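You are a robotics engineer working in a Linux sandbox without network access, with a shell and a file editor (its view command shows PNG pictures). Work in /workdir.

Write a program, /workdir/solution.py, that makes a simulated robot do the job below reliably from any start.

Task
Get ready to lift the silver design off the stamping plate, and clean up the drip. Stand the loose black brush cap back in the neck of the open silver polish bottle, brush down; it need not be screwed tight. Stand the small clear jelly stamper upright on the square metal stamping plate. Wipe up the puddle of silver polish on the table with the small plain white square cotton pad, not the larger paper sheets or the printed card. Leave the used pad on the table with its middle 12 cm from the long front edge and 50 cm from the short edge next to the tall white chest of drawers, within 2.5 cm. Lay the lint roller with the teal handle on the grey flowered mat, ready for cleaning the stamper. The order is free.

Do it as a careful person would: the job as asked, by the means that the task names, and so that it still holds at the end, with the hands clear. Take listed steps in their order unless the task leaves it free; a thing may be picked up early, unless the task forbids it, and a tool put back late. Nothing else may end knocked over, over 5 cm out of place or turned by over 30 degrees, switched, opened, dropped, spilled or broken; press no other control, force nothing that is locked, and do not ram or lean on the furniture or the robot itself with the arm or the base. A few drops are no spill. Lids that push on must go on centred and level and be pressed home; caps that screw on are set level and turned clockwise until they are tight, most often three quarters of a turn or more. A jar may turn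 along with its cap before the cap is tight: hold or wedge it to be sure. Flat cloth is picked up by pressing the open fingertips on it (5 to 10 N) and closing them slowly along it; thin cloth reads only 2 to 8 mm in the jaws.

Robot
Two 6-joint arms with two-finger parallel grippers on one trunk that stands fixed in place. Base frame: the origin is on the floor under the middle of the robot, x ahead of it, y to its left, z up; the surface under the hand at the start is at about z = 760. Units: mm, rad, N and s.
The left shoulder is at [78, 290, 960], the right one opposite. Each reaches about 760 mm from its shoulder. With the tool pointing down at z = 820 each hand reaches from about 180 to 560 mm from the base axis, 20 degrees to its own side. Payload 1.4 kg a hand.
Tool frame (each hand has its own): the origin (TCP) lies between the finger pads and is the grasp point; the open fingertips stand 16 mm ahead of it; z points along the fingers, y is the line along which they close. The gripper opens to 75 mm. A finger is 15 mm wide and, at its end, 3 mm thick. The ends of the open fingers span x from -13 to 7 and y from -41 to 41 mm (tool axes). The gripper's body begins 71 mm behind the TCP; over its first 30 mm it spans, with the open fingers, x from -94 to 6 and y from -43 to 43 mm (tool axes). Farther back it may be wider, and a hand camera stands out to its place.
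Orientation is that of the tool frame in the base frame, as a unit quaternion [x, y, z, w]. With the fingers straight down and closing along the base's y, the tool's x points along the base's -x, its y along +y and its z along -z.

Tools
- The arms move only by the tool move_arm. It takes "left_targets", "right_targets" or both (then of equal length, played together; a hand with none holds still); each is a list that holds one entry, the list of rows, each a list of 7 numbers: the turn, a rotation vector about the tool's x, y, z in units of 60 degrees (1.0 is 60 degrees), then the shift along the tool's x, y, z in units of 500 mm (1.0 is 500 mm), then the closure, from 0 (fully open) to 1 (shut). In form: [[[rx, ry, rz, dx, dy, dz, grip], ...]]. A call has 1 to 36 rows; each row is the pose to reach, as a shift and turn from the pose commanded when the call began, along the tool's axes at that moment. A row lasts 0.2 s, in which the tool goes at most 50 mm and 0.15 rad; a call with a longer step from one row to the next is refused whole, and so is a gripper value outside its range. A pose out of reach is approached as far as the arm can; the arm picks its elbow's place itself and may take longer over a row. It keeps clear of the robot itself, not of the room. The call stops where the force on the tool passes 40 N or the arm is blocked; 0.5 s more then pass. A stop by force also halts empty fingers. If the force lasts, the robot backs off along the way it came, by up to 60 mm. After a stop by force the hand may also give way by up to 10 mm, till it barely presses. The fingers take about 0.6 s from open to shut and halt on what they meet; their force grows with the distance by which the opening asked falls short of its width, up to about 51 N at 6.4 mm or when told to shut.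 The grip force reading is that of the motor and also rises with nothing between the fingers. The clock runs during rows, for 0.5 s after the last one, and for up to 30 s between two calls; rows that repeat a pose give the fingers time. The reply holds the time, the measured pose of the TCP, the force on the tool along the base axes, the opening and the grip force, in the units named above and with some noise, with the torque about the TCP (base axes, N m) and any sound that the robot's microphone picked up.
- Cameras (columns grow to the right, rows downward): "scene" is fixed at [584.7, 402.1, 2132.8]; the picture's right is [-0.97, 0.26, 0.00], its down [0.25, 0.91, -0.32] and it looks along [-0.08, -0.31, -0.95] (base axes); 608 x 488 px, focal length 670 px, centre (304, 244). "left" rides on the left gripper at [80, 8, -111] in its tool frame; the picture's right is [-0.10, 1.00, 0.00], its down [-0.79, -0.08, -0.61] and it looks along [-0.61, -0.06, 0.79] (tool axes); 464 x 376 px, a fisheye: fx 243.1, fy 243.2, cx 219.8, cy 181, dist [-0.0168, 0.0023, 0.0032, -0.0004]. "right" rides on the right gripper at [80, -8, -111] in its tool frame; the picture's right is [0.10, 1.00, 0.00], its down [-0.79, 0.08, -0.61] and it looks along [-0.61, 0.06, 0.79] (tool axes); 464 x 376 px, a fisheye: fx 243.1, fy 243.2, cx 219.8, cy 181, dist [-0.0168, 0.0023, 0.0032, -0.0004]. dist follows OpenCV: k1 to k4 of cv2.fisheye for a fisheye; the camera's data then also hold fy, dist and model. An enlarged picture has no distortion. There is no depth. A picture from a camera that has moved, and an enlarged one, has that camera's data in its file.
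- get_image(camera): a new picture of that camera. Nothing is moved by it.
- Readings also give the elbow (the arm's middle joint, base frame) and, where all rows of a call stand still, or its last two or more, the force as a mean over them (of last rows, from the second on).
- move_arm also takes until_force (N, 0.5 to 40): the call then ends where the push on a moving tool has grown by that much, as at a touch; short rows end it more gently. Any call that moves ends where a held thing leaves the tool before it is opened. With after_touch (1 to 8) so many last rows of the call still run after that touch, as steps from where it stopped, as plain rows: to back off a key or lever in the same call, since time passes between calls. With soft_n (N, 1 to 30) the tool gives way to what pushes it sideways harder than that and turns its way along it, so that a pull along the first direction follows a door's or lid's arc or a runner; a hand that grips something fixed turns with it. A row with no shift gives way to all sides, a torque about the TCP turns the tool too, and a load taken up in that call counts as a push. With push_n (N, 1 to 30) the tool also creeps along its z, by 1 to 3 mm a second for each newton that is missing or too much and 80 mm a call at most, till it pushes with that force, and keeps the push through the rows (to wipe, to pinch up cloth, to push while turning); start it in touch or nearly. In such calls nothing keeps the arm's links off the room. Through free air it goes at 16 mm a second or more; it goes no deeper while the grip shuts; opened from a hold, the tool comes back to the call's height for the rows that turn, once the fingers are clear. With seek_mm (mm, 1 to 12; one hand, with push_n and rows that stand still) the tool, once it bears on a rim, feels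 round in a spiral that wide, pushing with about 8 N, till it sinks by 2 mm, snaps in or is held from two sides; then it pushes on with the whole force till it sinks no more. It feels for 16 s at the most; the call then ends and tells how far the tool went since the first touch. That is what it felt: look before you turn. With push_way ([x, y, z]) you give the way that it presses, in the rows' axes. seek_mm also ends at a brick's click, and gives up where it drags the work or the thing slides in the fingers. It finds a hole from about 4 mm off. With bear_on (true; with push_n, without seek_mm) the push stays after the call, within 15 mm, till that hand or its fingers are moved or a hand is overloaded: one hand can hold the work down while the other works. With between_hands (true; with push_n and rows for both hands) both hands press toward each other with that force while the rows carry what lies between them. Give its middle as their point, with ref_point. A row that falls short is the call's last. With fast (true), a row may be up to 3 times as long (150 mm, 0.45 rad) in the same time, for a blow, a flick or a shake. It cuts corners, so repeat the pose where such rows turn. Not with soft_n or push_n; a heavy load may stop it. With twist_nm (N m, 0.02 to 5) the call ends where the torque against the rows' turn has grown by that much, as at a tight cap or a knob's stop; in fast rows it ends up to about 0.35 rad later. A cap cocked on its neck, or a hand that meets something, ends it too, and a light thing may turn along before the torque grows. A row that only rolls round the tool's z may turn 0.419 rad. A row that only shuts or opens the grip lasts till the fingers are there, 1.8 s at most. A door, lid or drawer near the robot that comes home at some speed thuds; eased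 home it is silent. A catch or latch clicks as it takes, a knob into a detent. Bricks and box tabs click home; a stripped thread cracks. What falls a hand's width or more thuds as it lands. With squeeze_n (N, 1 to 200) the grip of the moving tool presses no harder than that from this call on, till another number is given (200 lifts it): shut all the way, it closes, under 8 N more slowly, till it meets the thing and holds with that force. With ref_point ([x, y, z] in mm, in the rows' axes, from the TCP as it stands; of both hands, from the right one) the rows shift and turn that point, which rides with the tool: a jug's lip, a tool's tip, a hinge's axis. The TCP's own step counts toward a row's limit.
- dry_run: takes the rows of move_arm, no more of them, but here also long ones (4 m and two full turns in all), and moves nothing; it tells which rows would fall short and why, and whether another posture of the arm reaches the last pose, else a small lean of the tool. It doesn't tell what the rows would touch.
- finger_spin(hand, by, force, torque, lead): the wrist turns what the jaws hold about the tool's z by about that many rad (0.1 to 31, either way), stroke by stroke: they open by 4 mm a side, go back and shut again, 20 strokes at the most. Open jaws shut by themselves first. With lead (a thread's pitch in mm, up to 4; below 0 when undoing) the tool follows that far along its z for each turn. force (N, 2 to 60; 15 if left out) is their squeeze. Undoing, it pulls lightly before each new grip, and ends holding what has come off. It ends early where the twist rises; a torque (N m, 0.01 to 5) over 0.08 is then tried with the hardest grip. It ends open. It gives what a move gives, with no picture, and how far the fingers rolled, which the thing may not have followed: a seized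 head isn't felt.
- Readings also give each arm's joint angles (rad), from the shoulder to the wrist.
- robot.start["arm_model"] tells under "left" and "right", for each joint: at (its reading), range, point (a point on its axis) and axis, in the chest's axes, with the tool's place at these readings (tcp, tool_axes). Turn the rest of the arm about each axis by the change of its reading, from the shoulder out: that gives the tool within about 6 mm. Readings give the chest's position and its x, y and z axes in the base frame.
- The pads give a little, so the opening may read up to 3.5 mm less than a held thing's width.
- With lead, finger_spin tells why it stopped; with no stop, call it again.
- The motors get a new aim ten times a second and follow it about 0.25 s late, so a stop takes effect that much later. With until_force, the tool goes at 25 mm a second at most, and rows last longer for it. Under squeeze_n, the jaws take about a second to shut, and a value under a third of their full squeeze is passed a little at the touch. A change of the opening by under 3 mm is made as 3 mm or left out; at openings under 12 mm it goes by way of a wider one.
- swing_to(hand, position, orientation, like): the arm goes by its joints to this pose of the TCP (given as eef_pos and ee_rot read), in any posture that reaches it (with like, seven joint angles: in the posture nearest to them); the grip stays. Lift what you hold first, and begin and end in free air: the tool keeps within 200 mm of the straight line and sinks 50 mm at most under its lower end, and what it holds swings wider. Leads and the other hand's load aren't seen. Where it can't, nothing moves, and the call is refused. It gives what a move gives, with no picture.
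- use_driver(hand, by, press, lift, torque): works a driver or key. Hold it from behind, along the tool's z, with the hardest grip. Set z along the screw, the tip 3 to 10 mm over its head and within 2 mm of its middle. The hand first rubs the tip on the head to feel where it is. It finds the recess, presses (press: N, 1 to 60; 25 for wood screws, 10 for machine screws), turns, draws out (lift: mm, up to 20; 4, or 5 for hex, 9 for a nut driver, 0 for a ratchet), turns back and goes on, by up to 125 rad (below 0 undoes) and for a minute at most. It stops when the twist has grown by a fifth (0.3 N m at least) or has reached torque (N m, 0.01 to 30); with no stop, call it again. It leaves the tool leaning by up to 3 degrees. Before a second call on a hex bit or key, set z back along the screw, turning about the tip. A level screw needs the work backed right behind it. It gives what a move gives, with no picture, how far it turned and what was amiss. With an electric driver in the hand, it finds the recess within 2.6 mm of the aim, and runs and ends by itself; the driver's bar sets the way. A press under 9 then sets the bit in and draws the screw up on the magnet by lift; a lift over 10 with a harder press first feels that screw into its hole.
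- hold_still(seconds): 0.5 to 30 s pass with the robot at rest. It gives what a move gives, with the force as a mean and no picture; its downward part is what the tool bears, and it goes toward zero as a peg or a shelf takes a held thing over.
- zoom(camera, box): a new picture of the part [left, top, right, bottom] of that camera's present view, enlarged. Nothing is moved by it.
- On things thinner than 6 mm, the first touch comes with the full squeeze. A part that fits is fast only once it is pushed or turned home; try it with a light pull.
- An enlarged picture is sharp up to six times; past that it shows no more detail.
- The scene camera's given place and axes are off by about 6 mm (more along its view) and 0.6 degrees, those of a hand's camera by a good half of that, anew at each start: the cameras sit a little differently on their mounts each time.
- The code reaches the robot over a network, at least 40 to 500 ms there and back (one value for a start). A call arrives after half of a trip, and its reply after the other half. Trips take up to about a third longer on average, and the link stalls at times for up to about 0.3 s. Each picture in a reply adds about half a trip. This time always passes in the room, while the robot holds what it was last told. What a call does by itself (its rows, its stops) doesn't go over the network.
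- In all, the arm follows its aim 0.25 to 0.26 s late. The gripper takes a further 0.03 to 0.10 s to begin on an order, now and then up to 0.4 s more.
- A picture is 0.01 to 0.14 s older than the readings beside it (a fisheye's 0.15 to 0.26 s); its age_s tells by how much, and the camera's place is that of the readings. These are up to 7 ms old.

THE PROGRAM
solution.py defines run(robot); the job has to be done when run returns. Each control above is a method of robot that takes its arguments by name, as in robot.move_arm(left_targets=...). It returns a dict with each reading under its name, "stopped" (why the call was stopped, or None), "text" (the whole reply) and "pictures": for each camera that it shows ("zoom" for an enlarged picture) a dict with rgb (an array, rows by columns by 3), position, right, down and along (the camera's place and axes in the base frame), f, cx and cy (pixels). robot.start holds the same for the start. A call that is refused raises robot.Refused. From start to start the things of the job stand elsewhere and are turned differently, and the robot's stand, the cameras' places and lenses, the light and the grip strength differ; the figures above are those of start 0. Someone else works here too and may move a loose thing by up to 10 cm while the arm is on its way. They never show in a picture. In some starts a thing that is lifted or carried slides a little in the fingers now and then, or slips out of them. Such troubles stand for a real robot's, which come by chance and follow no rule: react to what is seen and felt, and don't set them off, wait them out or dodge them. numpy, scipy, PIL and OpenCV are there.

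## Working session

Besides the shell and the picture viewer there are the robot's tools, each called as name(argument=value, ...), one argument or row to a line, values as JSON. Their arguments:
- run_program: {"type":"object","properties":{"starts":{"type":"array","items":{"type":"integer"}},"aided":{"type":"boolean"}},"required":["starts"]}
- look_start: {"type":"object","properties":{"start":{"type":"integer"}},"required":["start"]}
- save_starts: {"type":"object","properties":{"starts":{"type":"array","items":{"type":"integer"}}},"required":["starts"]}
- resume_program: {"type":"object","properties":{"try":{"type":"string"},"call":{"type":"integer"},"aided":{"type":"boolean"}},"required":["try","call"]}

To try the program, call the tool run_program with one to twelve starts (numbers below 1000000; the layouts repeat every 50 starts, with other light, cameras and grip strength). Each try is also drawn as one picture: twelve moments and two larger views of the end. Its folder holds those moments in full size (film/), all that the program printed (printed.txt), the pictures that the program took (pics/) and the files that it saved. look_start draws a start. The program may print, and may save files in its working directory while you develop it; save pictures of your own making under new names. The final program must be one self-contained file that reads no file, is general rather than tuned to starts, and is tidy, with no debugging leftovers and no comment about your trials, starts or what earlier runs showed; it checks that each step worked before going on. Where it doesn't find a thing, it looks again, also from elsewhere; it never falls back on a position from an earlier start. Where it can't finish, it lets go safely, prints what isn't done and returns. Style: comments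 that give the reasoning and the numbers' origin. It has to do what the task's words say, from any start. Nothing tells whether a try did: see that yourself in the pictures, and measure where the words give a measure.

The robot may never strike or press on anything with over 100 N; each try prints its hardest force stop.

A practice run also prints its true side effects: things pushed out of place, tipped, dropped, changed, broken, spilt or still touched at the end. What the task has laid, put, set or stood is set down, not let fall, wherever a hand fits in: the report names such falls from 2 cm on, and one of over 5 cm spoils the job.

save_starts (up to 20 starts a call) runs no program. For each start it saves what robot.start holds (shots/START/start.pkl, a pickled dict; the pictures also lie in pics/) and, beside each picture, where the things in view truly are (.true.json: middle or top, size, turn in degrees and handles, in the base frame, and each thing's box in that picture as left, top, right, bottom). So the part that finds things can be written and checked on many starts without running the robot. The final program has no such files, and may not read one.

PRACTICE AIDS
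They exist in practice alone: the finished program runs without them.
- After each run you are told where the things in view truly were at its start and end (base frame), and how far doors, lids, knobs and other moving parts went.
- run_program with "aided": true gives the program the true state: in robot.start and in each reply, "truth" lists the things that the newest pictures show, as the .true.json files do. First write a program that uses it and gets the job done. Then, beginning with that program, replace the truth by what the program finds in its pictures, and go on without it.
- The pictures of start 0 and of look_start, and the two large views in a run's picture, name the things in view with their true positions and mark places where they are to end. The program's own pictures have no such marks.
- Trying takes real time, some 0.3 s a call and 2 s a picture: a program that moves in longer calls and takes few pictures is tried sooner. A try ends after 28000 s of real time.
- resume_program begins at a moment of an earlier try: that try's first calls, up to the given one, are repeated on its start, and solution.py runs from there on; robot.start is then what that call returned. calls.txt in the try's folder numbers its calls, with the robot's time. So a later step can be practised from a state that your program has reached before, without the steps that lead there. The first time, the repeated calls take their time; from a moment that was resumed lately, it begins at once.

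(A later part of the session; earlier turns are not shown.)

```bash
cd /workdir; cat src/e_things.py src/b_outline.py
```

```text
# ---------------------------------------------------------------- the things' shapes

def lifted(x, z):
    return np.stack([x[..., 0], x[..., 1], z + 0 * x[..., 0]], -1)


class Shape:
    """A kind of thing, known by its outline. Its place is x, y and, unless it is round, a heading.

    The least scores lie between those of the real thing and of the best look-alike on this table.
    """

    headings = ()

    def __init__(self, name, least, least_close):
        self.name, self.least, self.least_close = name, least, least_close

    def blocks(self, x):
        return []

    def fit(self, view, x, reach, edges=None):
        """The place within reach mm of x that fits a view best, and its score."""
        size = np.linalg.norm(lifted(x, MAT_Z) - view.C) / view.f[0]  # mm a pixel
        scale = np.array([1, 1, 1 / self.radius])[:len(x)]
        coarse = max(0.8, reach / 8)
        for blur, step, halvings in ((max(coarse / size, 1.2), coarse, 0), (1.3, coarse / 2, 2)):
            seen = edges or Edges(view, blur)
            x, score = search(lambda x: seen.score(self.lines(x, view.C)), x,
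                              np.minimum(reach, [99, 99, 6 * step][:len(x)]) * scale, step * scale, halvings)
            reach = 2 * step
        return x, score

    def find(self, plan, count=8, expected=None):
        """The likeliest places in a plan, with their scores, the best first.

        Where a hand has just left the thing, a fainter outline will do: the soaked pad is as dull
        as the table, and the plate's pattern shines through the stamper.
        """
        best, which = np.full_like(plan.relief, -9), np.zeros(plan.relief.shape, np.uint8)
        for index, scan in enumerate(self.scans(plan)):
            which[scan > best] = index
            best = np.maximum(best, scan)
        cue = self.cue(plan)
        if expected is not None:
            cue += self.least / 2 * (np.linalg.norm(plan.points[..., :2] - expected[:2], axis=-1) < 15)
        scores, found = best + cue, []
        for _ in range(count):
            row, column = k = np.unravel_index(scores.argmax(), scores.shape)
            cv2.circle(scores, (int(column), int(row)), int(6 / plan.step), -9.0, -1)
            start = np.append(plan.points[k][:2], self.headings[which[k]:][:1])
            x, score = self.fit(plan.view, start, 0.8, plan)
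            found.append((x, self.judge(plan, x, score + cue[k])))
        return sorted(found, key=lambda f: -f[1])

    def scans(self, plan):
        return (plan.scan(self.lines(np.array([0, 0, angle]), 1e4 * UP)) for angle in self.headings)

    def cue(self, plan):
        """A map of what speaks against a place apart from its outline; 0 where nothing does."""
        return np.zeros_like(plan.relief)

    def judge(self, plan, x, score):
        return score


class Upright(Shape):
    """A round thing that stands; its rings are (radius, z)."""

    def __init__(self, name, least, least_close, rings, tiers):
        super().__init__(name, least, least_close)
        self.rings, self.tiers = rings, tiers
        self.radius = max(radius for radius, _ in rings)

    def blocks(self, x):
        return [block(x, radius, top) for radius, top in self.tiers]

    def lines(self, x, eye):
        return [arc(lifted(x, z), UP, radius, eye) for radius, z in self.rings]

    def scans(self, plan):
        return [np.mean([plan.scan([ring]) for ring in self.lines(np.zeros(2), np.array([1.0, 0, 1e4]))], 0)]


class Stamper(Upright):
    WAIST = np.interp(np.linspace(0, 5, 21), range(6), [14.7, 14.2, 13.8, 14.2, 15.1, 15.9])[:, None]

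    def lines(self, x, eye):
        """A hand camera looks at it slantwise, and so also sees its waist."""
        waist = flanks(lifted(x, 766.0), lifted(x, 796.0), self.WAIST, eye, len(self.WAIST))
        return super().lines(x, eye) + waist * bool(eye[2] < 1500)

    def cue(self, plan):
        """Its rings are faint, but its head is milky: nothing in it is as dark as the bare mat."""
        darkest = cv2.erode(plan.blurred(plan.relief, 1.0), disc(10 / plan.step))
        return plan.overhead(np.clip(darkest, 0, 0.2), 812.0) - 0.2


class Glass(Shape):
    """The open bottle as a hand camera sees it, slantwise; arcs are (radius, z, first and last angle, points)."""

    radius = 13.75

    def __init__(self, least_close, arcs):
        super().__init__("the open bottle", None, least_close)
        self.arcs = arcs

    def lines(self, x, eye):
        return [arc(lifted(x, z), UP, radius, eye, *span) for radius, z, *span in self.arcs]


class UnderCap(Glass):
    """What the cap and the fingers leave in sight of it: arcs that face the picture's lower edge."""

    def __init__(self, view):
        super().__init__(0.29, [(5.9, 805.7, -1.1, 1.1, 9), (5.9, 798.2, -1.1, 1.1, 9), (12.1, 789.5, -1, 1, 21),
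                                (13.5, 761.7, -1, 1, 17)])
        self.down = at_height(view.R[:, 1], 0)

    def lines(self, x, eye):
        return super().lines(x, eye + 300 * self.down)


class Square(Shape):
    headings = np.radians(np.arange(0, 90, 3.0))

    def __init__(self, name, least, least_close, side, z):
        super().__init__(name, least, least_close)
        self.radius, self.z = side / 2, z

    def lines(self, x, eye):
        out = [heading(x[..., 2] + k * np.pi / 2)[..., None, :] * self.radius for k in range(5)]
        middle = lifted(x, self.z)[..., None, :]
        return [middle + out[k] + np.linspace(-0.9, 0.9, 21)[:, None] * out[k + 1] for k in range(4)]


class Plate(Square):
    def cue(self, plan):
        """A sheet's corner has two of its sides, but is plain; the plate is etched all over."""
        detail = np.abs(plan.blurred(plan.relief, 0.4) - plan.blurred(plan.relief, 1.0))
        busy = np.minimum(plan.blurred(np.minimum(detail, 0.04), 3) / 0.02, 1)
        return 0.8 * (plan.blurred(busy, 12) - 1)


CAP_RADIUS, CAP_LENGTH, BRUSH_END = 8.15, 32.0, 61.0  # the last counts from the cap's top


def cap_lines(top, axis, eye):
    """The outline of the cap and its stem; axis points from its top to the brush."""
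    mouth = top + CAP_LENGTH * axis
    return [*flanks(top, mouth, CAP_RADIUS, eye, 17), arc(top + 0.8 * axis, axis, 8.0, eye, 1.2, 5.08, 11),
            arc(mouth, axis, CAP_RADIUS, eye, -1.3, 1.3, 11), *flanks(mouth + 3 * axis, mouth + 16 * axis, 2.0, eye, 6)]


class LyingCap(Shape):
    """Its place is that of the middle of its body, which is black and has no pattern."""

    headings = np.radians(np.arange(0, 360, 6.0))
    radius, z = CAP_LENGTH / 2, MAT_Z + 9

    def lines(self, x, eye):
        axis = heading(x[..., 2])
        return cap_lines(lifted(x, self.z) - self.radius * axis, axis, eye)

    def blocks(self, x):
        return [block(x, 0, self.z + CAP_RADIUS, (self.radius, CAP_RADIUS))]

    def cue(self, plan):
        dark = plan.blurred(plan.relief < -0.35, 4)
        return plan.overhead(np.minimum(dark, 0.6), self.z) - 0.6

    def judge(self, plan, x, score):
        along = plan.along(grid(lifted(x, self.z + 3), (13, 6), 1.0, x[2]).transpose(1, 0, 2))
        return score + along.mean() + 2 * np.minimum(along, 0).mean()  # its shading runs lengthwise


class Roller(Shape):
    """Its heading points from the handle to the roll; its place is where the two meet."""

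    radius, z = 106.5, TABLE_Z + 23
    ROLL_RADIUS, ROLL_END = 23.0, 103.0
    HANDLE = ((-104, 7.0), (-88, 11.0), (-60, 10.4), (-14, 7.6))  # place along it, radius

    def lines(self, x, eye):
        middle, axis = lifted(x, self.z), heading(x[..., 2])
        side = unit(np.cross(axis, eye - middle))[..., None, :]
        places = np.linspace(-104, -14, 25)[:, None]
        spine = middle[..., None, :] + places * axis[..., None, :]
        radii = np.interp(places, *zip(*self.HANDLE))
        ends = [middle + s * axis for s in (2.0, self.ROLL_END)]
        return [spine + radii * side, spine - radii * side, arc(middle - 106 * axis, axis, 5.5, eye, 1.6, 4.7, 5),
                *flanks(*ends, self.ROLL_RADIUS, eye, 13),
                *(arc(end, axis, self.ROLL_RADIUS, eye, -1.3, 1.3, 15) for end in ends)]

    def blocks(self, x):
        return [block(x, 0, self.z + 23, (56, self.ROLL_RADIUS), 50), block(x, 0, self.z + 11, (53, 11), -53)]

    def find(self, plan, count=8, expected=None):
        """Tries each long teal patch as the handle, either way round."""
        hue, saturation, _ = cv2.split(cv2.cvtColor(cv2.GaussianBlur(plan.view.rgb, (0, 0), 1), cv2.COLOR_RGB2HSV))
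        teal = plan.overhead(np.uint8((np.abs(hue - 94.0) < 14) & (saturation > 75)), self.z)
        labels, count = ndimage.label(broad(teal, 3 / plan.step))
        found = []
        for label in range(1, count + 1):
            xy = plan.points[labels == label][:, :2]
            _, spread, (along, _) = np.linalg.svd(xy - xy.mean(0), full_matrices=False)
            length, width = np.sqrt(12 / len(xy)) * spread
            if 70 < length < 135 and 12 < width < 32:
                for axis in (along, -along):
                    start = xy.mean(0) + axis * ((xy - xy.mean(0)) @ axis).min() + self.radius * axis
                    found.append(self.fit(plan.view, np.append(start, np.arctan2(axis[1], axis[0])), 8))
        return sorted(found, key=lambda f: -f[1])


NECK_Z, SEATED_Z = 808.5, 834.2  # the bottle's rim, and the top of the cap in its place
STRAIGHT = 6.0  # the cap's top is nearer than this to the bottle's axis only in its place
RIM, BODY = [(4.125, NECK_Z), (5.625, NECK_Z)], [(12.75, 787), (13.75, 762.25)]
# The rim, the thread, the lower end of the bore, the polish, the shoulder and the foot.
NECK = Glass(0.33, RIM + [(5.9, 805.7, -2.2, 2.2, 24), (4.0, 797.4, 1.9, 4.4, 14), (12.1, 789.5),
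                          (13.6, 791.5, 1.4, 4.9, 19), (13.5, 761.7, -1.2, 1.2, 17)])
BOTTLE = Upright("the open bottle", 0.42, 0.3, RIM + BODY, [(14, 795), (7, NECK_Z)])
CAPPED = Upright("the capped bottle", 0.42, 0.3, [(8.0, SEATED_Z - 0.8)] + BODY, [(14, 795), (8.2, SEATED_Z)])
STAMPER = Stamper("the stamper", 0.27, 0.23, [(14.9, 761.5), (16.7, 799.5), (16.6, 804.25), (13.1, 816)], [(17, 819)])
NAIL_STAND = Upright("a nail stand", 0.42, 0.3, [(15.85, 762), (11.25, 762)], [(17, 796)])
PLATE = Plate("the plate", 0.3, 0.18, 59.4, MAT_Z + 1)
PAD = Square("the cotton pad", 0.6, 0.12, 55, TABLE_Z + 2)
CAP = LyingCap("the brush cap", 0.6, 0.25)
ROLLER = Roller("the lint roller", 0.55, 0.25)


# ---------------------------------------------------------------- outlines

class Edges:
    """The edges of a view, faint and strong alike, against which outlines are scored."""

    def __init__(self, view, blur):
        self.view = view
        shade = cv2.GaussianBlur(np.log(view.rgb.astype(np.float32) + 12), (0, 0), blur)
        gy, gx = np.gradient(shade * blur, axis=(0, 1))
        field = np.dstack([(gx * gx - gy * gy).mean(2), (2 * gx * gy).mean(2)])  # doubled angles
        energy = cv2.GaussianBlur((gx * gx + gy * gy).mean(2), (0, 0), 2 * blur)
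        self.seen = seen = ndimage.minimum_filter(view.rgb.max(2), int(6 * blur)) > 0
        grain = 4 * np.percentile(energy[seen], 15) if seen.any() else 1.0
        self.field = field * (seen / (2 * energy + grain + 1e-4))[..., None].astype(np.float32)

    def along(self, line):
        """For lines (..., points, 3): about 1 where a piece follows an edge, -1 across one."""
        uv = self.view.pixels(line).astype(np.float32)
        t = unit(uv[..., 1:, :] - uv[..., :-1, :] + np.float32(1e-6))
        middle = (uv[..., 1:, :] + uv[..., :-1, :]) / 2
        field = lookup(self.field, middle)
        return (t[..., 1] ** 2 - t[..., 0] ** 2) * field[..., 0] - 2 * t[..., 0] * t[..., 1] * field[..., 1]

    def score(self, lines):
        return np.concatenate([self.along(line) for line in lines], -1).mean(-1)


def lookup(image, uv):
    """Values of an image at any number of places; zero outside of it."""
    flat = uv.reshape(-1, 2).astype(np.float32)
    padded = np.pad(flat, ((0, 512 - len(flat) % 512), (0, 0))).reshape(-1, 512, 2)
    values = cv2.remap(image, padded, None, cv2.INTER_LINEAR)
    return values.reshape(-1, *image.shape[2:])[:len(flat)].reshape(uv.shape[:-1] + image.shape[2:])


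def search(score, start, reach, step, halvings=0):
    """The parameters within reach of start that score best, on a grid and then on finer ones."""
    best, reach, step = (np.array(a, float) for a in (start, reach, step))
    counts = np.round(reach / step).astype(int)
    for _ in range(halvings + 1):
        tried = best + np.stack(combinations(*(np.arange(-n, n + 1) for n in counts)), -1) * step
        scores = np.concatenate([score(part) for part in np.array_split(tried, len(tried) // 3000 + 1)])
        best, step, counts = tried[scores.argmax()], step / 2, np.minimum(counts, 2)
    return best, scores.max()


def arc(centre, axis, radius, eye, first=-np.pi, last=np.pi, count=33):
    """Part of a circle round an axis; the angles count from the side that faces the eye."""
    side = unit(np.cross(axis, eye - centre) + 1e-9)
    near = np.cross(side, axis)
    angles = np.linspace(first, last, count)[:, None]
    return centre[..., None, :] + radius * (np.cos(angles) * near[..., None, :] + np.sin(angles) * side[..., None, :])


def flanks(a, b, radius, eye, count=9):
    """The two side outlines of a cylinder from a to b; radius may be a column, one for each point."""
    axis = unit(b - a)
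    away = np.cross(axis, eye - a) + 1e-9
    distance = np.linalg.norm(away, axis=-1, keepdims=True)
    side, toward = away / distance, np.minimum(np.mean(radius) / distance, 1)
    line = a[..., None, :] + np.linspace(0, 1, count)[:, None] * (b - a)[..., None, :]
    return [line + radius * (toward * np.cross(side, axis) + s * np.sqrt(1 - toward ** 2) * side)[..., None, :]
            for s in (1, -1)]


def polyline(vertices, count):
    """Lines through vertices (..., n, 3), each side cut into count pieces."""
    return np.concatenate([np.linspace(vertices[..., i, :], vertices[..., i + 1, :], count, endpoint=False, axis=-2)
                           for i in range(vertices.shape[-2] - 1)] + [vertices[..., -1:, :]], -2)


def disc(radius):
    return cv2.getStructuringElement(cv2.MORPH_ELLIPSE, (2 * int(radius) + 1,) * 2)


def broad(mask, radius):
    """The parts of a mask in which a disc of so many pixels fits."""
    return cv2.morphologyEx(np.uint8(mask), cv2.MORPH_OPEN, disc(radius)) > 0


class Plan(Edges):
    """Views from one place as one picture of a level rectangle, as if taken straight from above."""

    def __init__(self, views, centre, half, step, margin=0.0):
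        self.points, self.step, self.z = grid(centre, np.add(half, margin), step), step, centre[2]
        eye = views[0].C
        cy, cx, f = (eye - self.points[0, 0]) / step + [0.5, 0.5, 0]
        super().__init__(View(dict(rgb=mosaic(views, self.points).astype(np.uint8), position=eye, right=[0, 1, 0],
                                   down=[1, 0, 0], along=-UP, f=f, cx=cx, cy=cy)), 1.2)
        shade, skip = np.log(grey(self.view.rgb) + 12), int(4 / step)
        coarse, rim = shade[::skip, ::skip], int(margin / 4) + 1
        ground = ndimage.percentile_filter(coarse[rim:-rim, rim:-rim], 30, 31)  # of the 12 cm around
        self.relief = shade - cv2.resize(np.pad(ground, rim, "edge"), tuple(self.view.size))

    def blurred(self, image, mm):
        return cv2.GaussianBlur(np.float32(image), (0, 0), mm / self.step)

    def distance_to(self, mask):
        """A function that gives the level distance of points from a mask; large outside the plan."""
        nearness = np.maximum(100 - self.step * cv2.distanceTransform(np.uint8(~mask), cv2.DIST_L2, 5), 0)
        return lambda points: 100 - lookup(nearness, (points[..., 1::-1] - self.points[0, 0, 1::-1]) / self.step)

    def overhead(self, image, z):
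        """An image of this plan, moved so that what is z high appears straight over its place."""
        zoom = self.zoom(z)
        warp = np.column_stack([zoom * np.eye(2), (1 - zoom) * self.view.centre])
        return cv2.warpAffine(image, warp, tuple(self.view.size), flags=cv2.INTER_LINEAR | cv2.WARP_INVERSE_MAP)

    def zoom(self, z):
        return (self.view.C[2] - self.z) / (self.view.C[2] - z)

    def scan(self, lines):
        """Scores at every place for an outline that is given round the origin, at about one height."""
        z = np.concatenate(lines)[:, 2].mean()
        ends = [polyline(line[:, 1::-1], 8) * self.zoom(z) / self.step for line in lines]
        t = unit(np.concatenate([np.diff(e, axis=0) for e in ends]) + 1e-9)
        uv = np.round(np.concatenate([(e[1:] + e[:-1]) / 2 for e in ends])).astype(int)
        half, total = np.abs(uv).max(), 0
        for channel, weight in enumerate((t[:, 1] ** 2 - t[:, 0] ** 2, -2 * t[:, 0] * t[:, 1])):
            kernel = np.zeros((2 * half + 1,) * 2, np.float32)
            np.add.at(kernel, (uv[:, 1] + half, uv[:, 0] + half), weight / len(uv))
            total = total + cv2.filter2D(self.field[..., channel], -1, kernel, borderType=cv2.BORDER_CONSTANT)
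        return self.overhead(total, z)
```

```bash
cd /workdir; /usr/bin/env python3 t63.py 050_start7:130,156,179,202 050_start5:210,242,268,292 050_start9:163,184,202,220; sed -n '/CAPPINCH/,$p' runs/050_start7/log.txt | head -20 | cut -c1-250
```

```text
[146] CAPPINCH right cost 0.4 [11.1  9.6]
[152]   approach z 865 [0.3 2.7 8.3] 1.4deg
[156] Could not stand the brush cap in the bottle this time: the brush cap is not to be seen on the bottle
[169] SURVEY capped bottle [ -70.3 -178.3] | plate [-8.7 11.8 36.4] | stamper [  6.8 116.9] | lint roller [-350.7  168.6  124.4] | cotton pad [-248.9 -149.     7.7] stands 3 puddles [1165] scores  bottle 0.30/0.29 capped 0.56/0.30 plate 1.12/0.39 cap
[169] CAPPINCH right cost 0.4 [11.1  9.6]
[175]   approach z 865 [1.  1.1 7.4] 1.1deg
[179] Could not stand the brush cap in the bottle this time: the brush cap is not to be seen on the bottle
[192] SURVEY capped bottle [ -70.4 -178.2] | plate [-8.7 11.8 36.4] | stamper [  6.8 116.8] | lint roller [-350.7  168.6  124.4] | cotton pad [-248.9 -149.     7.7] stands 3 puddles [1170] scores  bottle 0.32/0.28 capped 0.55/0.28 plate 1.12/0.43 cap
[192] CAPPINCH right cost 0.4 [11.1  9.6]
[198]   approach z 865 [0.  0.5 7.1] 0.2deg
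[202] Could not stand the brush cap in the bottle this time: the brush cap is not to be seen on the bottle
[215] SURVEY capped bottle [ -70.3 -178.3] | plate [-8.7 11.8 36.4] | stamper [  6.9 116.9] | lint roller [-350.7  168.6  124.4] | cotton pad [-248.8 -149.     7.7] stands 3 puddles [1170] scores  bottle 0.29/0.29 capped 0.55/0.29 plate 1.12/0.43 cap
[215] Not done: stand the brush cap in the bottle
```

View /workdir/v/b.png

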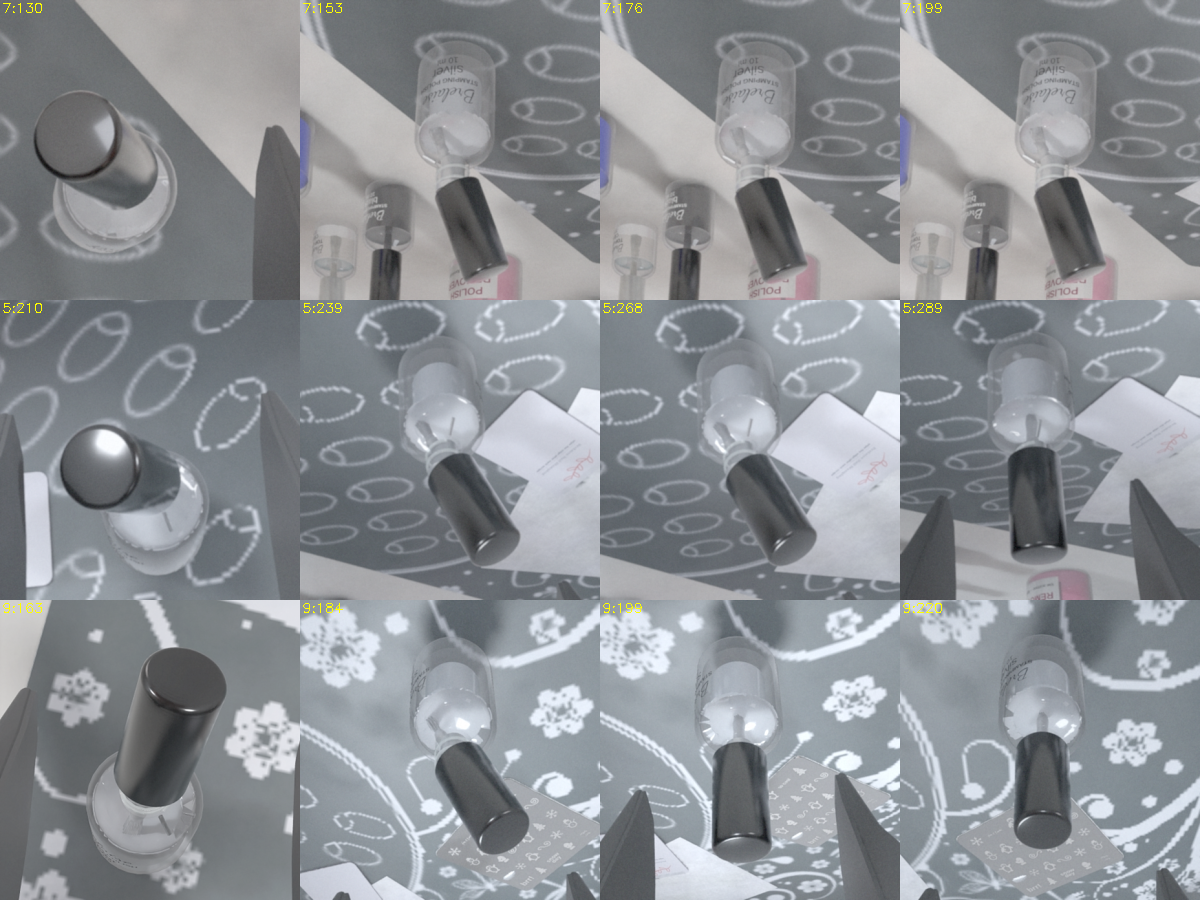

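```bash
cd /workdir; cat dev.py; cat t78.py; cat t85.py | head -40; cat ed.py; ls runs | tail -40
```

```text
"""development helpers: build, record and replay"""
import glob,pickle,os,json,numpy as np
from PIL import Image
def source(): return ''.join(open(f).read() for f in sorted(glob.glob('/workdir/src/*.py')))
def load():
    import types,sys
    open('/tmp/built_%d.py'%os.getpid(),'w').write(source())
    m=types.ModuleType('main');exec(compile(source(),'/tmp/built_%d.py'%os.getpid(),'exec'),m.__dict__);return m
def strip(r):
    r=dict(r);r['pictures']={k:{a:b for a,b in v.items() if a!='rgb'} for k,v in r.get('pictures',{}).items()};return r
class Rec:
    def __init__(s,robot):
        if 'scene' not in robot.start.get('pictures',{}) or 'left' not in robot.start['pictures']:
            st=dict(robot.hold_still(seconds=.5));st['pictures']={c:robot.get_image(camera=c)['pictures'][c] for c in ('scene','left','right')};robot.start=st
        s.r=robot;s.start=robot.start;s.Refused=robot.Refused;s.f=open('calls.pkl','wb');pickle.dump(('start',{},strip(robot.start)),s.f);s.n=0;s.last=robot.start
    def __getattr__(s,name):
        def call(**kw):
            r=getattr(s.r,name)(**kw);s.n+=1;s.last=r;pickle.dump((name,kw,strip(r)),s.f);s.f.flush();return r
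        return call
def calls(run):
    out=[];f=open(f'/workdir/runs/{run}/calls.pkl','rb')
    while True:
        try: out.append(pickle.load(f))
        except EOFError: return out
_idx={}
def index(run,C):
    if run not in _idx:
        fs=sorted((f for f in os.listdir(f'/workdir/runs/{run}/pics') if f.endswith('.png') and f[0].isdigit()),key=lambda f:int(f.split('_')[0]))
        nums=sorted({int(f.split('_')[0]) for f in fs})
        ns=[n for n,c in enumerate(C) if c[2]['pictures']]
        _idx[run]=dict(zip(ns,nums))
    return _idx[run]
def reply(run,n,C=None):
    C=C or calls(run);r=dict(C[n][2]);i=index(run,C)
    r['pictures']={k:dict(v,rgb=np.array(Image.open(f'/workdir/runs/{run}/pics/{i[n]:03d}_{k}.png').convert('RGB'))) for k,v in r['pictures'].items()};return r
def rgb(run,n,C=None): return list(reply(run,n,C)['pictures'].values())[0]['rgb']
class End(BaseException): pass
class Replay:
    class Refused(Exception): pass
    def __init__(s,run): s.run=run;s.C=calls(run);s.n=0;s.start=s.last=reply(run,0,s.C)
    def __getattr__(s,name):
        def call(**kw):
            s.n+=1
            if s.n>=len(s.C) or s.C[s.n][0]!=name: raise End(s.n,name)
            s.last=reply(s.run,s.n,s.C);return s.last
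        return call
def things(r):
    T={}
    for o in r['truth']:
        if o['name']=='polish brush cap' and 'polish brush cap' in T and o['tilt']<30: continue
        T[o['name']]=o
    return T
def keep(tag,view,**extra):
    with open('views.pkl','ab') as f: pickle.dump((tag,dict(view.__dict__),extra),f)
def views(run,M):
    out=[];f=open(f'/workdir/runs/{run}/views.pkl','rb')
    while True:
        try: t,d,e=pickle.load(f)
        except EOFError: return out
        v=M.View.__new__(M.View);v.__dict__.update(d);v.tag=t;v.extra=e;out.append(v)
import dev,numpy as np,pickle,sys
M=dev.load();np.set_printoptions(precision=2,suppress=True,linewidth=200)
def job(run):
    J=M.Job(dev.Replay(run));J.survey=M.Survey(J.mat,{});return J
if __name__=='__main__':
    J=job('048_start10');S=J.survey;print(S[M.ROLLER][:2],np.degrees(S[M.ROLLER][2]))
    e=M.RollerErrand.__new__(M.RollerErrand);e.survey=S;e.x=S[M.ROLLER];e.obstacles=S.obstacles(M.ROLLER);e.targets=e.goals();print('goals',len(e.targets[0]))
    arm=J.arms[1];p,R,c=e.grips(arm);P=M.compose(M.frame(e.x),(p,R));st=M.stretch(arm,*P);cr=M.crowding(arm,*P,44,e.obstacles);q,sp=arm.solve(*P)
    for k in range(len(c)):
        if np.isfinite(c[k]) and k%2==0: print(p[k,0],'way',np.sign(R[k,0,0]),'z',R[k,:,2],f'{c[k]:.1f} st {st[k]:.1f} cr {cr[k]:.1f}',q[k])
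import dev,numpy as np,cv2,sys,pickle,glob,os
M=dev.load();np.set_printoptions(precision=1,suppress=True,linewidth=250)
def data():
    D=[]
    for f in sorted(glob.glob('runs/049*/views.pkl')):
        run=f.split('/')[1];V=dev.views(run,M);C=dev.calls(run);F=[v for v in V if v.tag=='fit' and v.extra['name']=='the open bottle']
        G={v.extra['n']:v for v in V if v.tag=='grip'};first=F[0];t0=None
        for v in F:
            T=[t for t in C[v.extra['n']][2]['truth'] if t['name']=='silver stamping polish' and 'centre' in t]
            if not T: continue
            t=np.array(T[0]['centre'][:2])
            if t0 is None: t0=t;x0=v.extra['x'];continue
            v.run=run;v.true=x0+t-t0;v.held=v.extra['n'] in G;D.append(v)
    return D
class G2(M.Glass):
    def lines(s,x,eye): return M.Glass.lines(s,x,eye+s.shift)
if __name__=='__main__':
  D=data()
  FOOT=lambda a,n=17:(13.5,761.7,-a,a,n)
  var={'old':(0,M.UNDER_CAP.arcs),'shift':(300,M.UNDER_CAP.arcs),
   'short':(300,[(5.9,805.7,-1.1,1.1,9),(5.9,798.2,-1.1,1.1,9),(12.1,789.5,-1.,1.,21),FOOT(1.)]),
   'noneck':(300,[(12.1,789.5,-1.,1.,21),FOOT(1.)]),
   'more':(300,[(5.9,798.2,-1.1,1.1,9),(12.1,789.5,-1.,1.,17),(13.6,791.5,-.9,.9,13),FOOT(1.)]),
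   'shoulder':(300,[(5.9,805.7,-1.1,1.1,9),(5.9,798.2,-1.1,1.1,9),(12.1,789.5,-1.,1.,17),(13.6,791.5,-.9,.9,13),FOOT(1.)])}
  for name,(sh,arcs) in var.items():
    S=G2(.3,arcs);E=[];Q=[]
    for v in D:
        if not v.held: continue
        S.shift=sh*M.unit(np.cross(v.R[:,0],M.UP))*np.sign(np.cross(v.R[:,0],M.UP)@v.R[:,1])
        x,s=S.fit(v,v.extra['x0'],3);E.append(np.linalg.norm(x-v.true));Q.append(s)
    E,Q=np.array(E),np.array(Q);ok=E<1.6
    print(name,len(E),'good',ok.sum(),'rms',np.sqrt((E[ok]**2).mean()).round(2),'good scores',np.percentile(Q[ok],[0,10,50]).round(2).tolist(),'bad',[(round(e,1),round(q,2)) for e,q in zip(E[~ok].tolist(),Q[~ok].tolist())])
def sub(f,a,b,n=1):
    s=open('/workdir/src/'+f).read();assert s.count(a)>=1,(f,a);assert n==0 or s.count(a)==n,(f,a,s.count(a));open('/workdir/src/'+f,'w').write(s.replace(a,b))
def cut(f,a,b,new):
    "replace from a up to (not including) b; b None = end"
    s=open('/workdir/src/'+f).read();assert s.count(a)==1,(f,a,s.count(a));i=s.index(a);j=len(s) if b is None else s.index(b,i+1);open('/workdir/src/'+f,'w').write(s[:i]+new+s[j:])
045_start1
045_start13
045_start19
045_start6
045_start8
045_start9
046_start19
046_start9
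047_start1
047_start11
047_start13
047_start19
047_start6
047_start7
047_start8
047_start9
048_start0
048_start10
048_start13
048_start19
048_start2
048_start3
048_start4
048_start6
048_start7
048_start8
049_start0
049_start10
049_start13
049_start19
049_start2
049_start3
049_start7
049_start8
050_start1
050_start11
050_start12
050_start5
050_start7
050_start9
```

```bash
cd /workdir; cat > t86.py <<'E'
"collect look_at_lean views by replaying"
import sys,os,pickle; sys.path.insert(0,'/workdir')
run=sys.argv[1];os.makedirs('/tmp/rp_'+run,exist_ok=True);os.chdir('/tmp/rp_'+run)
import devrun,dev,numpy as np
M=devrun.M;out=[]
enl=M.Arm.enlarged
def e2(a,*x):
    v=enl(a,*x);devrun.ST['v']=v;return v
M.Arm.enlarged=e2
f=M.CapErrand.look_at_lean
def g(e):
    try: f(e)
    finally:
        r=devrun.ST['r'];T=[t for t in r.last.get('truth') or [] if 'centre' in t and t['name'] in('polish brush cap','silver stamping polish')]
        out.append((dict(devrun.ST['v'].__dict__),dict(run=run,n=r.n,bottle=e.bottle.copy(),lean=e.lean,truth=T,pinch=isinstance(e,M.CapPinch))))
M.CapErrand.look_at_lean=g
try: devrun.run(dev.Replay(run))
except dev.End as x: print('end',x)
pickle.dump(out,open(f'/workdir/v/lean_{run}.pkl','wb'));print(run,len(out))
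E
nproc; for s in 1 5 7 9 11 12; do python3 t86.py 050_start$s > /tmp/o$s.txt 2>&1 & done; wait; tail -qn2 /tmp/o{1,5,7,9,11,12}.txt
```

```text
2
calls 180 time None real 132s goal err None
050_start1 1
calls 340 time None real 218s goal err None
050_start5 5
calls 215 time None real 203s goal err None
050_start7 4
calls 234 time None real 203s goal err None
050_start9 4
calls 226 time None real 182s goal err None
050_start11 4
calls 224 time None real 173s goal err None
050_start12 3
```

```bash
cd /workdir; cat > t87.py <<'E'
import dev,numpy as np,pickle,glob,time,cv2
from PIL import Image
M=dev.load();np.set_printoptions(precision=1,suppress=True,linewidth=200)
from types import SimpleNamespace as NS
D=[]
for f in sorted(glob.glob('v/lean_*.pkl')):
    for d,e in pickle.load(open(f,'rb')):
        v=M.View.__new__(M.View);v.__dict__.update(d);v.e=NS(**e);D.append(v)
globals().update({k:getattr(M,k) for k in 'arc flanks lifted unit search Edges SEATED_Z NECK_Z STRAIGHT CAP_LENGTH CAP_RADIUS'.split()})
def lines(view,bottle,v):
    foot,lean=bottle+v[...,:2],v[...,2:]
    top=lifted(foot+lean,SEATED_Z+5*(np.linalg.norm(lean,axis=-1)>STRAIGHT));axis=unit(lifted(foot+lean/8,NECK_Z)-top)
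    mouth=top+CAP_LENGTH*axis
    return [arc(top+0.8*axis,axis,8.0,view.C,count=25),*flanks(top+3*axis,mouth,CAP_RADIUS,view.C,9),arc(mouth,axis,CAP_RADIUS,view.C,-1.2,1.2,9)]
def fit(view,bottle):
    def score(v): return edges.score(lines(view,bottle,v))-0.004*(v[:,:2]**2).sum(1)
    v=np.zeros(4)
    for blur,reach,step in ((0.6,[5,5,16,16],[1.25,1.25,1,1]),(0.2,[1.5,1.5,1.5,1.5],[.3]*4)):
        edges=Edges(view,max(1.2,blur*view.f[0]/130));v,q=search(score,v,reach,step)
    return v,q
ims=[]
for w in D:
    e=w.e;b=[t for t in e.truth if 'silver' in t['name']];c=min([t for t in e.truth if 'cap' in t['name']],key=lambda t:np.linalg.norm(np.subtract(t['centre'][:2],e.bottle)))
    t=time.time();v,q=fit(w,e.bottle);print(e.run,e.n,'pinch' if e.pinch else '     ','shift',v[:2],'lean',v[2:],f'|{np.linalg.norm(v[2:]):.1f}| q {q:.2f} true tilt',c['tilt'],c['centre'][2],f'{time.time()-t:.1f}s')
    im=w.rgb.copy()
    for l in lines(w,e.bottle,v): cv2.polylines(im,[np.int32(w.pixels(l))],False,(255,0,0),1)
    im=cv2.resize(im,(200,200),interpolation=cv2.INTER_AREA);ims.append(im)
while len(ims)%7: ims.append(0*ims[0])
Image.fromarray(np.vstack([np.hstack(ims[i:i+7]) for i in range(0,len(ims),7)])).save('v/b.png')
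E
python3 t87.py
```

```text
050_start1 160       shift [-0.3 -1. ] lean [0.  0.5] |0.5| q 0.74 true tilt 0 804.0 0.4s
050_start11 143       shift [-0.9 -0.4] lean [-8.8  3.8] |9.6| q 0.80 true tilt 16 809.0 0.5s
050_start11 169 pinch shift [-0.3 -1.6] lean [-9.3  1.7] |9.5| q 0.75 true tilt 16 809.0 0.4s
050_start11 181 pinch shift [ 0.9 -0.7] lean [ 5.3 14.7] |15.6| q 0.63 true tilt 0 804.0 0.4s
050_start11 207 pinch shift [ 0.7 -0.7] lean [-0.5  0.1] |0.5| q 0.88 true tilt 0 804.0 0.4s
050_start12 167       shift [ 0.3 -0.1] lean [-11.3   1.5] |11.4| q 0.81 true tilt 19 809.0 0.4s
050_start12 193 pinch shift [ 0.  -1.9] lean [-11.7  -0.6] |11.7| q 0.79 true tilt 19 809.0 0.4s
050_start12 205 pinch shift [ 1.6 -1.6] lean [0.1 2.5] |2.5| q 0.70 true tilt 0 804.0 0.4s
050_start5 210       shift [ 1.3 -0.4] lean [9.5 9.1] |13.2| q 0.68 true tilt 21 809.0 0.4s
050_start5 239 pinch shift [0.  0.9] lean [ 7.6 10.5] |13.0| q 0.57 true tilt 21 809.0 0.4s
050_start5 268 pinch shift [-0.1  1.2] lean [7.8 9.8] |12.5| q 0.56 true tilt 21 809.0 0.4s
050_start5 289 pinch shift [-2.5 -0.6] lean [ 0.3 -0.1] |0.3| q 0.66 true tilt 0 804.0 0.4s
050_start5 318 pinch shift [-2.2 -1.2] lean [-0.6  0.6] |0.8| q 0.65 true tilt 0 804.0 0.4s
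050_start7 130       shift [ 0.9 -1.6] lean [1.5 8.6] |8.7| q 0.51 true tilt 22 809.0 0.5s
050_start7 153 pinch shift [-2.2  2.2] lean [10.1  9.6] |13.9| q 0.45 true tilt 22 809.0 0.5s
050_start7 176 pinch shift [-2.2  2.5] lean [10.1  9. ] |13.5| q 0.47 true tilt 22 809.0 0.4s
050_start7 199 pinch shift [-2.2  2.5] lean [9.8 9. ] |13.3| q 0.45 true tilt 22 809.0 0.4s
050_start9 163       shift [ 0.  -0.7] lean [ 3.3 12.1] |12.5| q 0.86 true tilt 22 808.0 0.4s
050_start9 184 pinch shift [-1.9  0.9] lean [ 0.6 13.6] |13.6| q 0.67 true tilt 22 808.0 0.4s
050_start9 199 pinch shift [ 0.3 -3.1] lean [ 1.4 -0.9] |1.7| q 0.72 true tilt 0 804.0 0.4s
050_start9 220 pinch shift [-0.9 -3.1] lean [-0.3  0.1] |0.3| q 0.69 true tilt 0 804.0 0.4s
```

View /workdir/v/b.png

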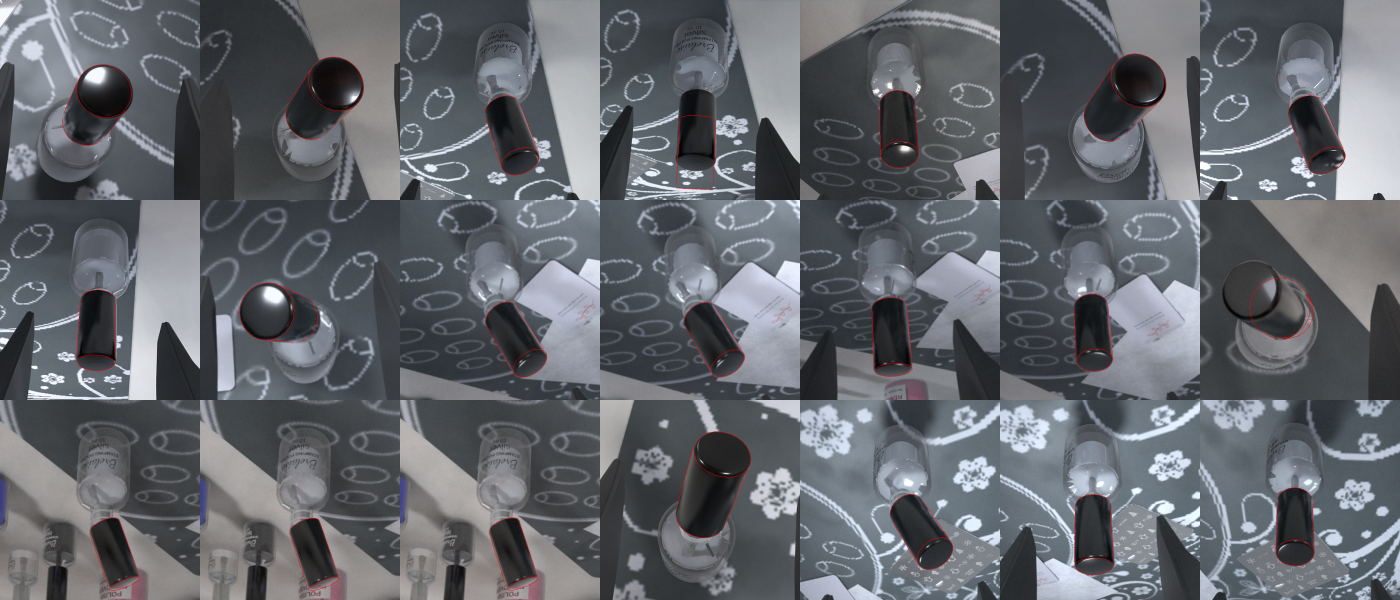

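```bash
cd /workdir; sed -i 's/((0.6,\[5,5,16,16\],\[1.25,1.25,1,1\]),(0.2,\[1.5,1.5,1.5,1.5\],\[.3\]\*4))/((0.4,[4,4,16,16],[1,1,.7,.7]),(0.2,[1.5,1.5,1.5,1.5],[.3]*4))/' t87.py; python3 t87.py | cut -c10-
```

```text
1 160       shift [-0.3 -0.8] lean [ 0.3 -0.1] |0.3| q 0.75 true tilt 0 804.0 0.8s
11 143       shift [-0.7 -0.3] lean [-9.1  3.8] |9.9| q 0.82 true tilt 16 809.0 0.8s
11 169 pinch shift [-0.3 -1.4] lean [-9.2  1.6] |9.3| q 0.78 true tilt 16 809.0 0.8s
11 181 pinch shift [ 1.  -0.7] lean [ 5.3 14.7] |15.6| q 0.63 true tilt 0 804.0 0.8s
11 207 pinch shift [ 0.7 -0.7] lean [-0.5  0.1] |0.5| q 0.87 true tilt 0 804.0 0.8s
12 167       shift [0.6 0.3] lean [-11.8   1.1] |11.9| q 0.88 true tilt 19 809.0 0.8s
12 193 pinch shift [ 0.3 -2.3] lean [-12.2   0. ] |12.2| q 0.76 true tilt 19 809.0 0.8s
12 205 pinch shift [ 1.6 -1.4] lean [0.1 2.2] |2.2| q 0.70 true tilt 0 804.0 0.7s
5 210       shift [0.4 0. ] lean [10.4  8.7] |13.6| q 0.77 true tilt 21 809.0 0.8s
5 239 pinch shift [0. 1.] lean [ 7.7 10.2] |12.8| q 0.57 true tilt 21 809.0 0.7s
5 268 pinch shift [0. 1.] lean [ 7.7 10.1] |12.7| q 0.57 true tilt 21 809.0 0.8s
5 289 pinch shift [-2.7 -0.3] lean [ 0.4 -0.4] |0.6| q 0.65 true tilt 0 804.0 0.7s
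5 318 pinch shift [-2.3 -1.3] lean [-0.5  0.7] |0.9| q 0.64 true tilt 0 804.0 0.8s
7 130       shift [0.7 0.6] lean [10.4  8.9] |13.7| q 0.81 true tilt 22 809.0 0.8s
7 153 pinch shift [-2.   2.3] lean [10.1  9.3] |13.7| q 0.46 true tilt 22 809.0 0.8s
7 176 pinch shift [-2.   2.3] lean [10.1  9.3] |13.7| q 0.46 true tilt 22 809.0 0.8s
7 199 pinch shift [-2.   2.3] lean [9.8 9.2] |13.4| q 0.45 true tilt 22 809.0 0.8s
9 163       shift [-0.3 -1. ] lean [ 3.8 12.6] |13.2| q 0.80 true tilt 22 808.0 0.8s
9 184 pinch shift [-2.   0.7] lean [ 1.  13.9] |13.9| q 0.67 true tilt 22 808.0 0.8s
9 199 pinch shift [ 0.3 -3.3] lean [ 1.5 -0.4] |1.6| q 0.73 true tilt 0 804.0 0.7s
9 220 pinch shift [-1.  -3.3] lean [-0.3  0.3] |0.4| q 0.69 true tilt 0 804.0 0.7s
```

```bash
cd /workdir; python3 - <<'E'
s=open('t87.py').read()
s=s.replace("""    def score(v): return edges.score(lines(view,bottle,v))-0.004*(v[:,:2]**2).sum(1)""","""    shade=M.grey(view.rgb);pale=np.float32(shade>np.percentile(shade,35))
    def score(v):
        L=lines(view,bottle,v)
        return edges.score(L)-0.004*(v[:,:2]**2).sum(1)-0.4*M.lookup(pale,view.pixels((L[1]+L[2])/2)).mean(-1)""")
open('t87.py','w').write(s)
E
python3 t87.py | cut -c10-; cat src/a_core.py | sed -n 1,120p
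```

```text
1 160       shift [-0.3 -0.8] lean [ 0.3 -0.1] |0.3| q 0.75 true tilt 0 804.0 0.7s
11 143       shift [-0.7 -0.3] lean [-9.1  3.8] |9.9| q 0.82 true tilt 16 809.0 0.7s
11 169 pinch shift [-0.3 -1.4] lean [-9.2  1.6] |9.3| q 0.78 true tilt 16 809.0 0.7s
11 181 pinch shift [ 1.  -0.7] lean [ 5.3 14.7] |15.6| q 0.54 true tilt 0 804.0 0.7s
11 207 pinch shift [ 0.7 -0.7] lean [-0.5  0.1] |0.5| q 0.82 true tilt 0 804.0 0.7s
12 167       shift [0.6 0.3] lean [-11.8   1.1] |11.9| q 0.88 true tilt 19 809.0 0.7s
12 193 pinch shift [ 0.3 -2.3] lean [-12.2   0. ] |12.2| q 0.76 true tilt 19 809.0 0.7s
12 205 pinch shift [ 1.6 -1.4] lean [0.1 2.2] |2.2| q 0.70 true tilt 0 804.0 0.7s
5 210       shift [0.4 0. ] lean [10.4  8.7] |13.6| q 0.77 true tilt 21 809.0 0.7s
5 239 pinch shift [0. 1.] lean [ 7.7 10.2] |12.8| q 0.57 true tilt 21 809.0 0.7s
5 268 pinch shift [0. 1.] lean [ 7.7 10.1] |12.7| q 0.57 true tilt 21 809.0 0.7s
5 289 pinch shift [-2.7 -0.3] lean [ 0.4 -0.4] |0.6| q 0.65 true tilt 0 804.0 0.7s
5 318 pinch shift [-2.3 -1.3] lean [-0.5  0.7] |0.9| q 0.64 true tilt 0 804.0 0.8s
7 130       shift [0.7 0.6] lean [10.4  8.9] |13.7| q 0.77 true tilt 22 809.0 0.8s
7 153 pinch shift [-2.   2.3] lean [10.1  9.3] |13.7| q 0.46 true tilt 22 809.0 0.7s
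7 176 pinch shift [-2.   2.3] lean [10.1  9.3] |13.7| q 0.46 true tilt 22 809.0 0.8s
7 199 pinch shift [-2.   2.3] lean [9.8 9.2] |13.4| q 0.45 true tilt 22 809.0 0.8s
9 163       shift [-0.3 -1. ] lean [ 3.8 12.6] |13.2| q 0.80 true tilt 22 808.0 0.9s
9 184 pinch shift [-2.   0.7] lean [ 1.  13.9] |13.9| q 0.67 true tilt 22 808.0 0.8s
9 199 pinch shift [ 0.3 -3.3] lean [ 1.5 -0.4] |1.6| q 0.73 true tilt 0 804.0 0.8s
9 220 pinch shift [-1.  -3.3] lean [-0.3  0.3] |0.4| q 0.69 true tilt 0 804.0 0.8s
import contextlib
import copy
import itertools

import cv2
import numpy as np
from scipy import ndimage
from scipy.optimize import least_squares
from scipy.spatial.transform import Rotation

# All lengths are mm, in the base frame. The things' sizes were measured in enlarged pictures.
TABLE_Z = 760.0
MAT_Z = 761.0
MAT_HALF = np.array([142.5, 210.0])
UP = np.array([0.0, 0.0, 1.0])


class Trouble(Exception):
    """A step did not work out; the caller may look again and retry."""


def thrice(attempt):
    for _ in range(2):
        with contextlib.suppress(Trouble):
            return attempt()
    return attempt()


# ---------------------------------------------------------------- geometry

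def turn(axis, angle):
    return Rotation.from_rotvec(np.multiply.outer(angle, np.eye(3)[axis])).as_matrix()


def heading(angle):
    return np.stack([np.cos(angle), np.sin(angle), np.zeros_like(angle)], -1)


def unit(v):
    return v / np.linalg.norm(v, axis=-1, keepdims=True)


def rotvec(R):
    return Rotation.from_matrix(R).as_rotvec()


def spin(v):
    return Rotation.from_rotvec(v).as_matrix()


def at_height(p, z):
    return np.array([p[0], p[1], z], float)


def combinations(*values):
    return [a.ravel() for a in np.meshgrid(*values, indexing="ij")]


def leaning(azimuth, lean):
    """Tool axes with the fingers leaning from straight down toward an azimuth, closing level."""
    return turn(2, azimuth) @ turn(1, np.pi - lean)


def grid(centre, half, step, yaw=0.0):
    """Points of a level rectangle; rows run along its own x, columns along its y."""
    x, y = (np.arange(-h, h + step / 2, step) for h in half)
    R = turn(2, yaw)
    return centre + x[:, None, None] * R[:, 0] + y[None, :, None] * R[:, 1]


def corners(centre, half, yaw=0.0):
    signs = np.array([[1, 1], [1, -1], [-1, -1], [-1, 1]])
    return centre + (signs * half) @ turn(2, yaw)[:, :2].T


def grey(rgb):
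    return cv2.cvtColor(rgb, cv2.COLOR_RGB2GRAY).astype(np.float32)


def peak(values):
    """Place of the largest value along the last axis, refined by a parabola, and that value."""
    k = np.clip(values.argmax(-1), 1, values.shape[-1] - 2)[..., None]
    a, b, c = (np.take_along_axis(values, k + i, -1)[..., 0] for i in (-1, 0, 1))
    return k[..., 0] + np.clip((c - a) / np.maximum(2 * (2 * b - a - c), 1e-9), -1, 1), b


# ---------------------------------------------------------------- cameras

class View:
    """A picture and the camera that took it."""

    def __init__(self, picture):
        self.rgb = picture["rgb"]
        self.C = np.array(picture["position"], float)
        u, _, vt = np.linalg.svd(np.stack([picture[k] for k in ("right", "down", "along")], 1))
        self.R = u @ vt
        self.f = np.array([picture["f"], picture.get("fy", picture["f"])])
        self.centre = np.array([picture["cx"], picture["cy"]]) - 0.5  # arrays index pixel middles
        self.dist = picture["dist"] if picture.get("model") == "fisheye" else None
        self.size = np.array(self.rgb.shape[1::-1])

    def placed(self, C, R):
        other = copy.copy(self)
        other.C, other.R = C, R
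        return other

    def nudged(self, v):
        return self.placed(self.C + v[3:6], self.R @ spin(v[:3]))

    def _stretch(self, angle):
        return np.polyval([*self.dist[::-1], 1.0], angle * angle)

    def pixels(self, points):
        d = (np.asarray(points, float) - self.C) @ self.R
        if self.dist is None:
            return d[..., :2] / np.maximum(d[..., 2:], 1e-3) * self.f + self.centre
        r = np.hypot(d[..., :1], d[..., 1:2]) + 1e-9
        angle = np.arctan2(r, d[..., 2:])
        return d[..., :2] / r * angle * self._stretch(angle) * self.f + self.centre
```

```bash
cd /workdir; cat >> t87.py <<'E'
w=D[3];e=w.e
for blur in (.4,.2):
    edges=Edges(w,max(1.2,blur*w.f[0]/130))
    print(search(lambda v:edges.score(lines(w,e.bottle,v)),np.zeros(4),[9,9,3,3],[.5,.5,.5,.5]),[edges.score([l]) for l in lines(w,e.bottle,np.array([1,-.7,5.3,14.7]))])
E
python3 t87.py | tail -2
```

```text
(array([ 0.5, -2.5,  1.5,  2. ]), np.float64(0.7244228959815645)) [np.float64(1.238439304579879), np.float64(0.7215820986513638), np.float64(0.5108552280469374), np.float64(-0.25234885397526485)]
(array([ 1. , -2. ,  1. ,  1.5]), np.float32(0.6413657)) [np.float32(1.0930184), np.float32(0.4945435), np.float32(0.27252263), np.float32(-0.21376416)]
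```

```bash
cd /workdir; python3 - <<'E'
s=open('t87.py').read()
s=s.replace("return edges.score(L)-0.004*(v[:,:2]**2).sum(1)-0.4*M.lookup(pale,view.pixels((L[1]+L[2])/2)).mean(-1)","return edges.score(L)-0.004*(v[:,:2]**2).sum(1)")
s=s.replace("view.C,count=25),*flanks(top+3*axis,mouth,CAP_RADIUS,view.C,9),arc(mouth,axis,CAP_RADIUS,view.C,-1.2,1.2,9)","view.C,count=17),*flanks(top+3*axis,mouth,CAP_RADIUS,view.C,11),arc(mouth,axis,CAP_RADIUS,view.C,-1.2,1.2,11)")
s=s[:s.index('w=D[3]')]
open('t87.py','w').write(s)
E
python3 t87.py | cut -c10-
```

```text
1 160       shift [-0.3 -1. ] lean [0.5 0.1] |0.5| q 0.74 true tilt 0 804.0 0.8s
11 143       shift [-0.7 -0.3] lean [-9.4  3.8] |10.1| q 0.77 true tilt 16 809.0 0.8s
11 169 pinch shift [-0.3 -2. ] lean [-9.2  3.1] |9.7| q 0.75 true tilt 16 809.0 0.7s
11 181 pinch shift [ 1. -2.] lean [0.7 1.7] |1.8| q 0.66 true tilt 0 804.0 0.7s
11 207 pinch shift [ 0.7 -0.7] lean [-0.5  0.1] |0.5| q 0.90 true tilt 0 804.0 0.8s
12 167       shift [0.6 0.3] lean [-11.8   1.1] |11.9| q 0.90 true tilt 19 809.0 0.8s
12 193 pinch shift [ 0.  -2.3] lean [-11.9   0.6] |11.9| q 0.78 true tilt 19 809.0 0.7s
12 205 pinch shift [ 1.3 -1.4] lean [0.5 2.3] |2.4| q 0.72 true tilt 0 804.0 0.7s
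5 210       shift [0.4 0.3] lean [10.4  8.4] |13.4| q 0.69 true tilt 21 809.0 0.8s
5 239 pinch shift [-0.1  1.3] lean [8.3 9.3] |12.5| q 0.55 true tilt 21 809.0 0.7s
5 268 pinch shift [-0.4  1.5] lean [8.8 9. ] |12.6| q 0.56 true tilt 21 809.0 0.7s
5 289 pinch shift [-2.7 -0.3] lean [ 0.8 -0.7] |1.1| q 0.61 true tilt 0 804.0 0.7s
5 318 pinch shift [-2.3 -1.3] lean [ 0.1 -0.5] |0.5| q 0.64 true tilt 0 804.0 0.7s
7 130       shift [0.7 0.6] lean [10.4  8.9] |13.7| q 0.70 true tilt 22 809.0 0.8s
7 153 pinch shift [-2.   2.3] lean [9.8 9.5] |13.6| q 0.54 true tilt 22 809.0 0.7s
7 176 pinch shift [-2.   2.3] lean [10.1  9.3] |13.7| q 0.54 true tilt 22 809.0 0.7s
7 199 pinch shift [-2.3  2.3] lean [10.1  9.2] |13.7| q 0.53 true tilt 22 809.0 0.7s
9 163       shift [1.2 3.6] lean [-0.1 -8.6] |8.6| q 0.80 true tilt 22 808.0 0.8s
9 184 pinch shift [-2.   0.7] lean [ 1.1 13.9] |13.9| q 0.68 true tilt 22 808.0 0.7s
9 199 pinch shift [ 0.3 -3.3] lean [ 1.5 -0.4] |1.6| q 0.78 true tilt 0 804.0 0.8s
9 220 pinch shift [-1.  -3.3] lean [0.3 0.3] |0.4| q 0.74 true tilt 0 804.0 0.8s
```

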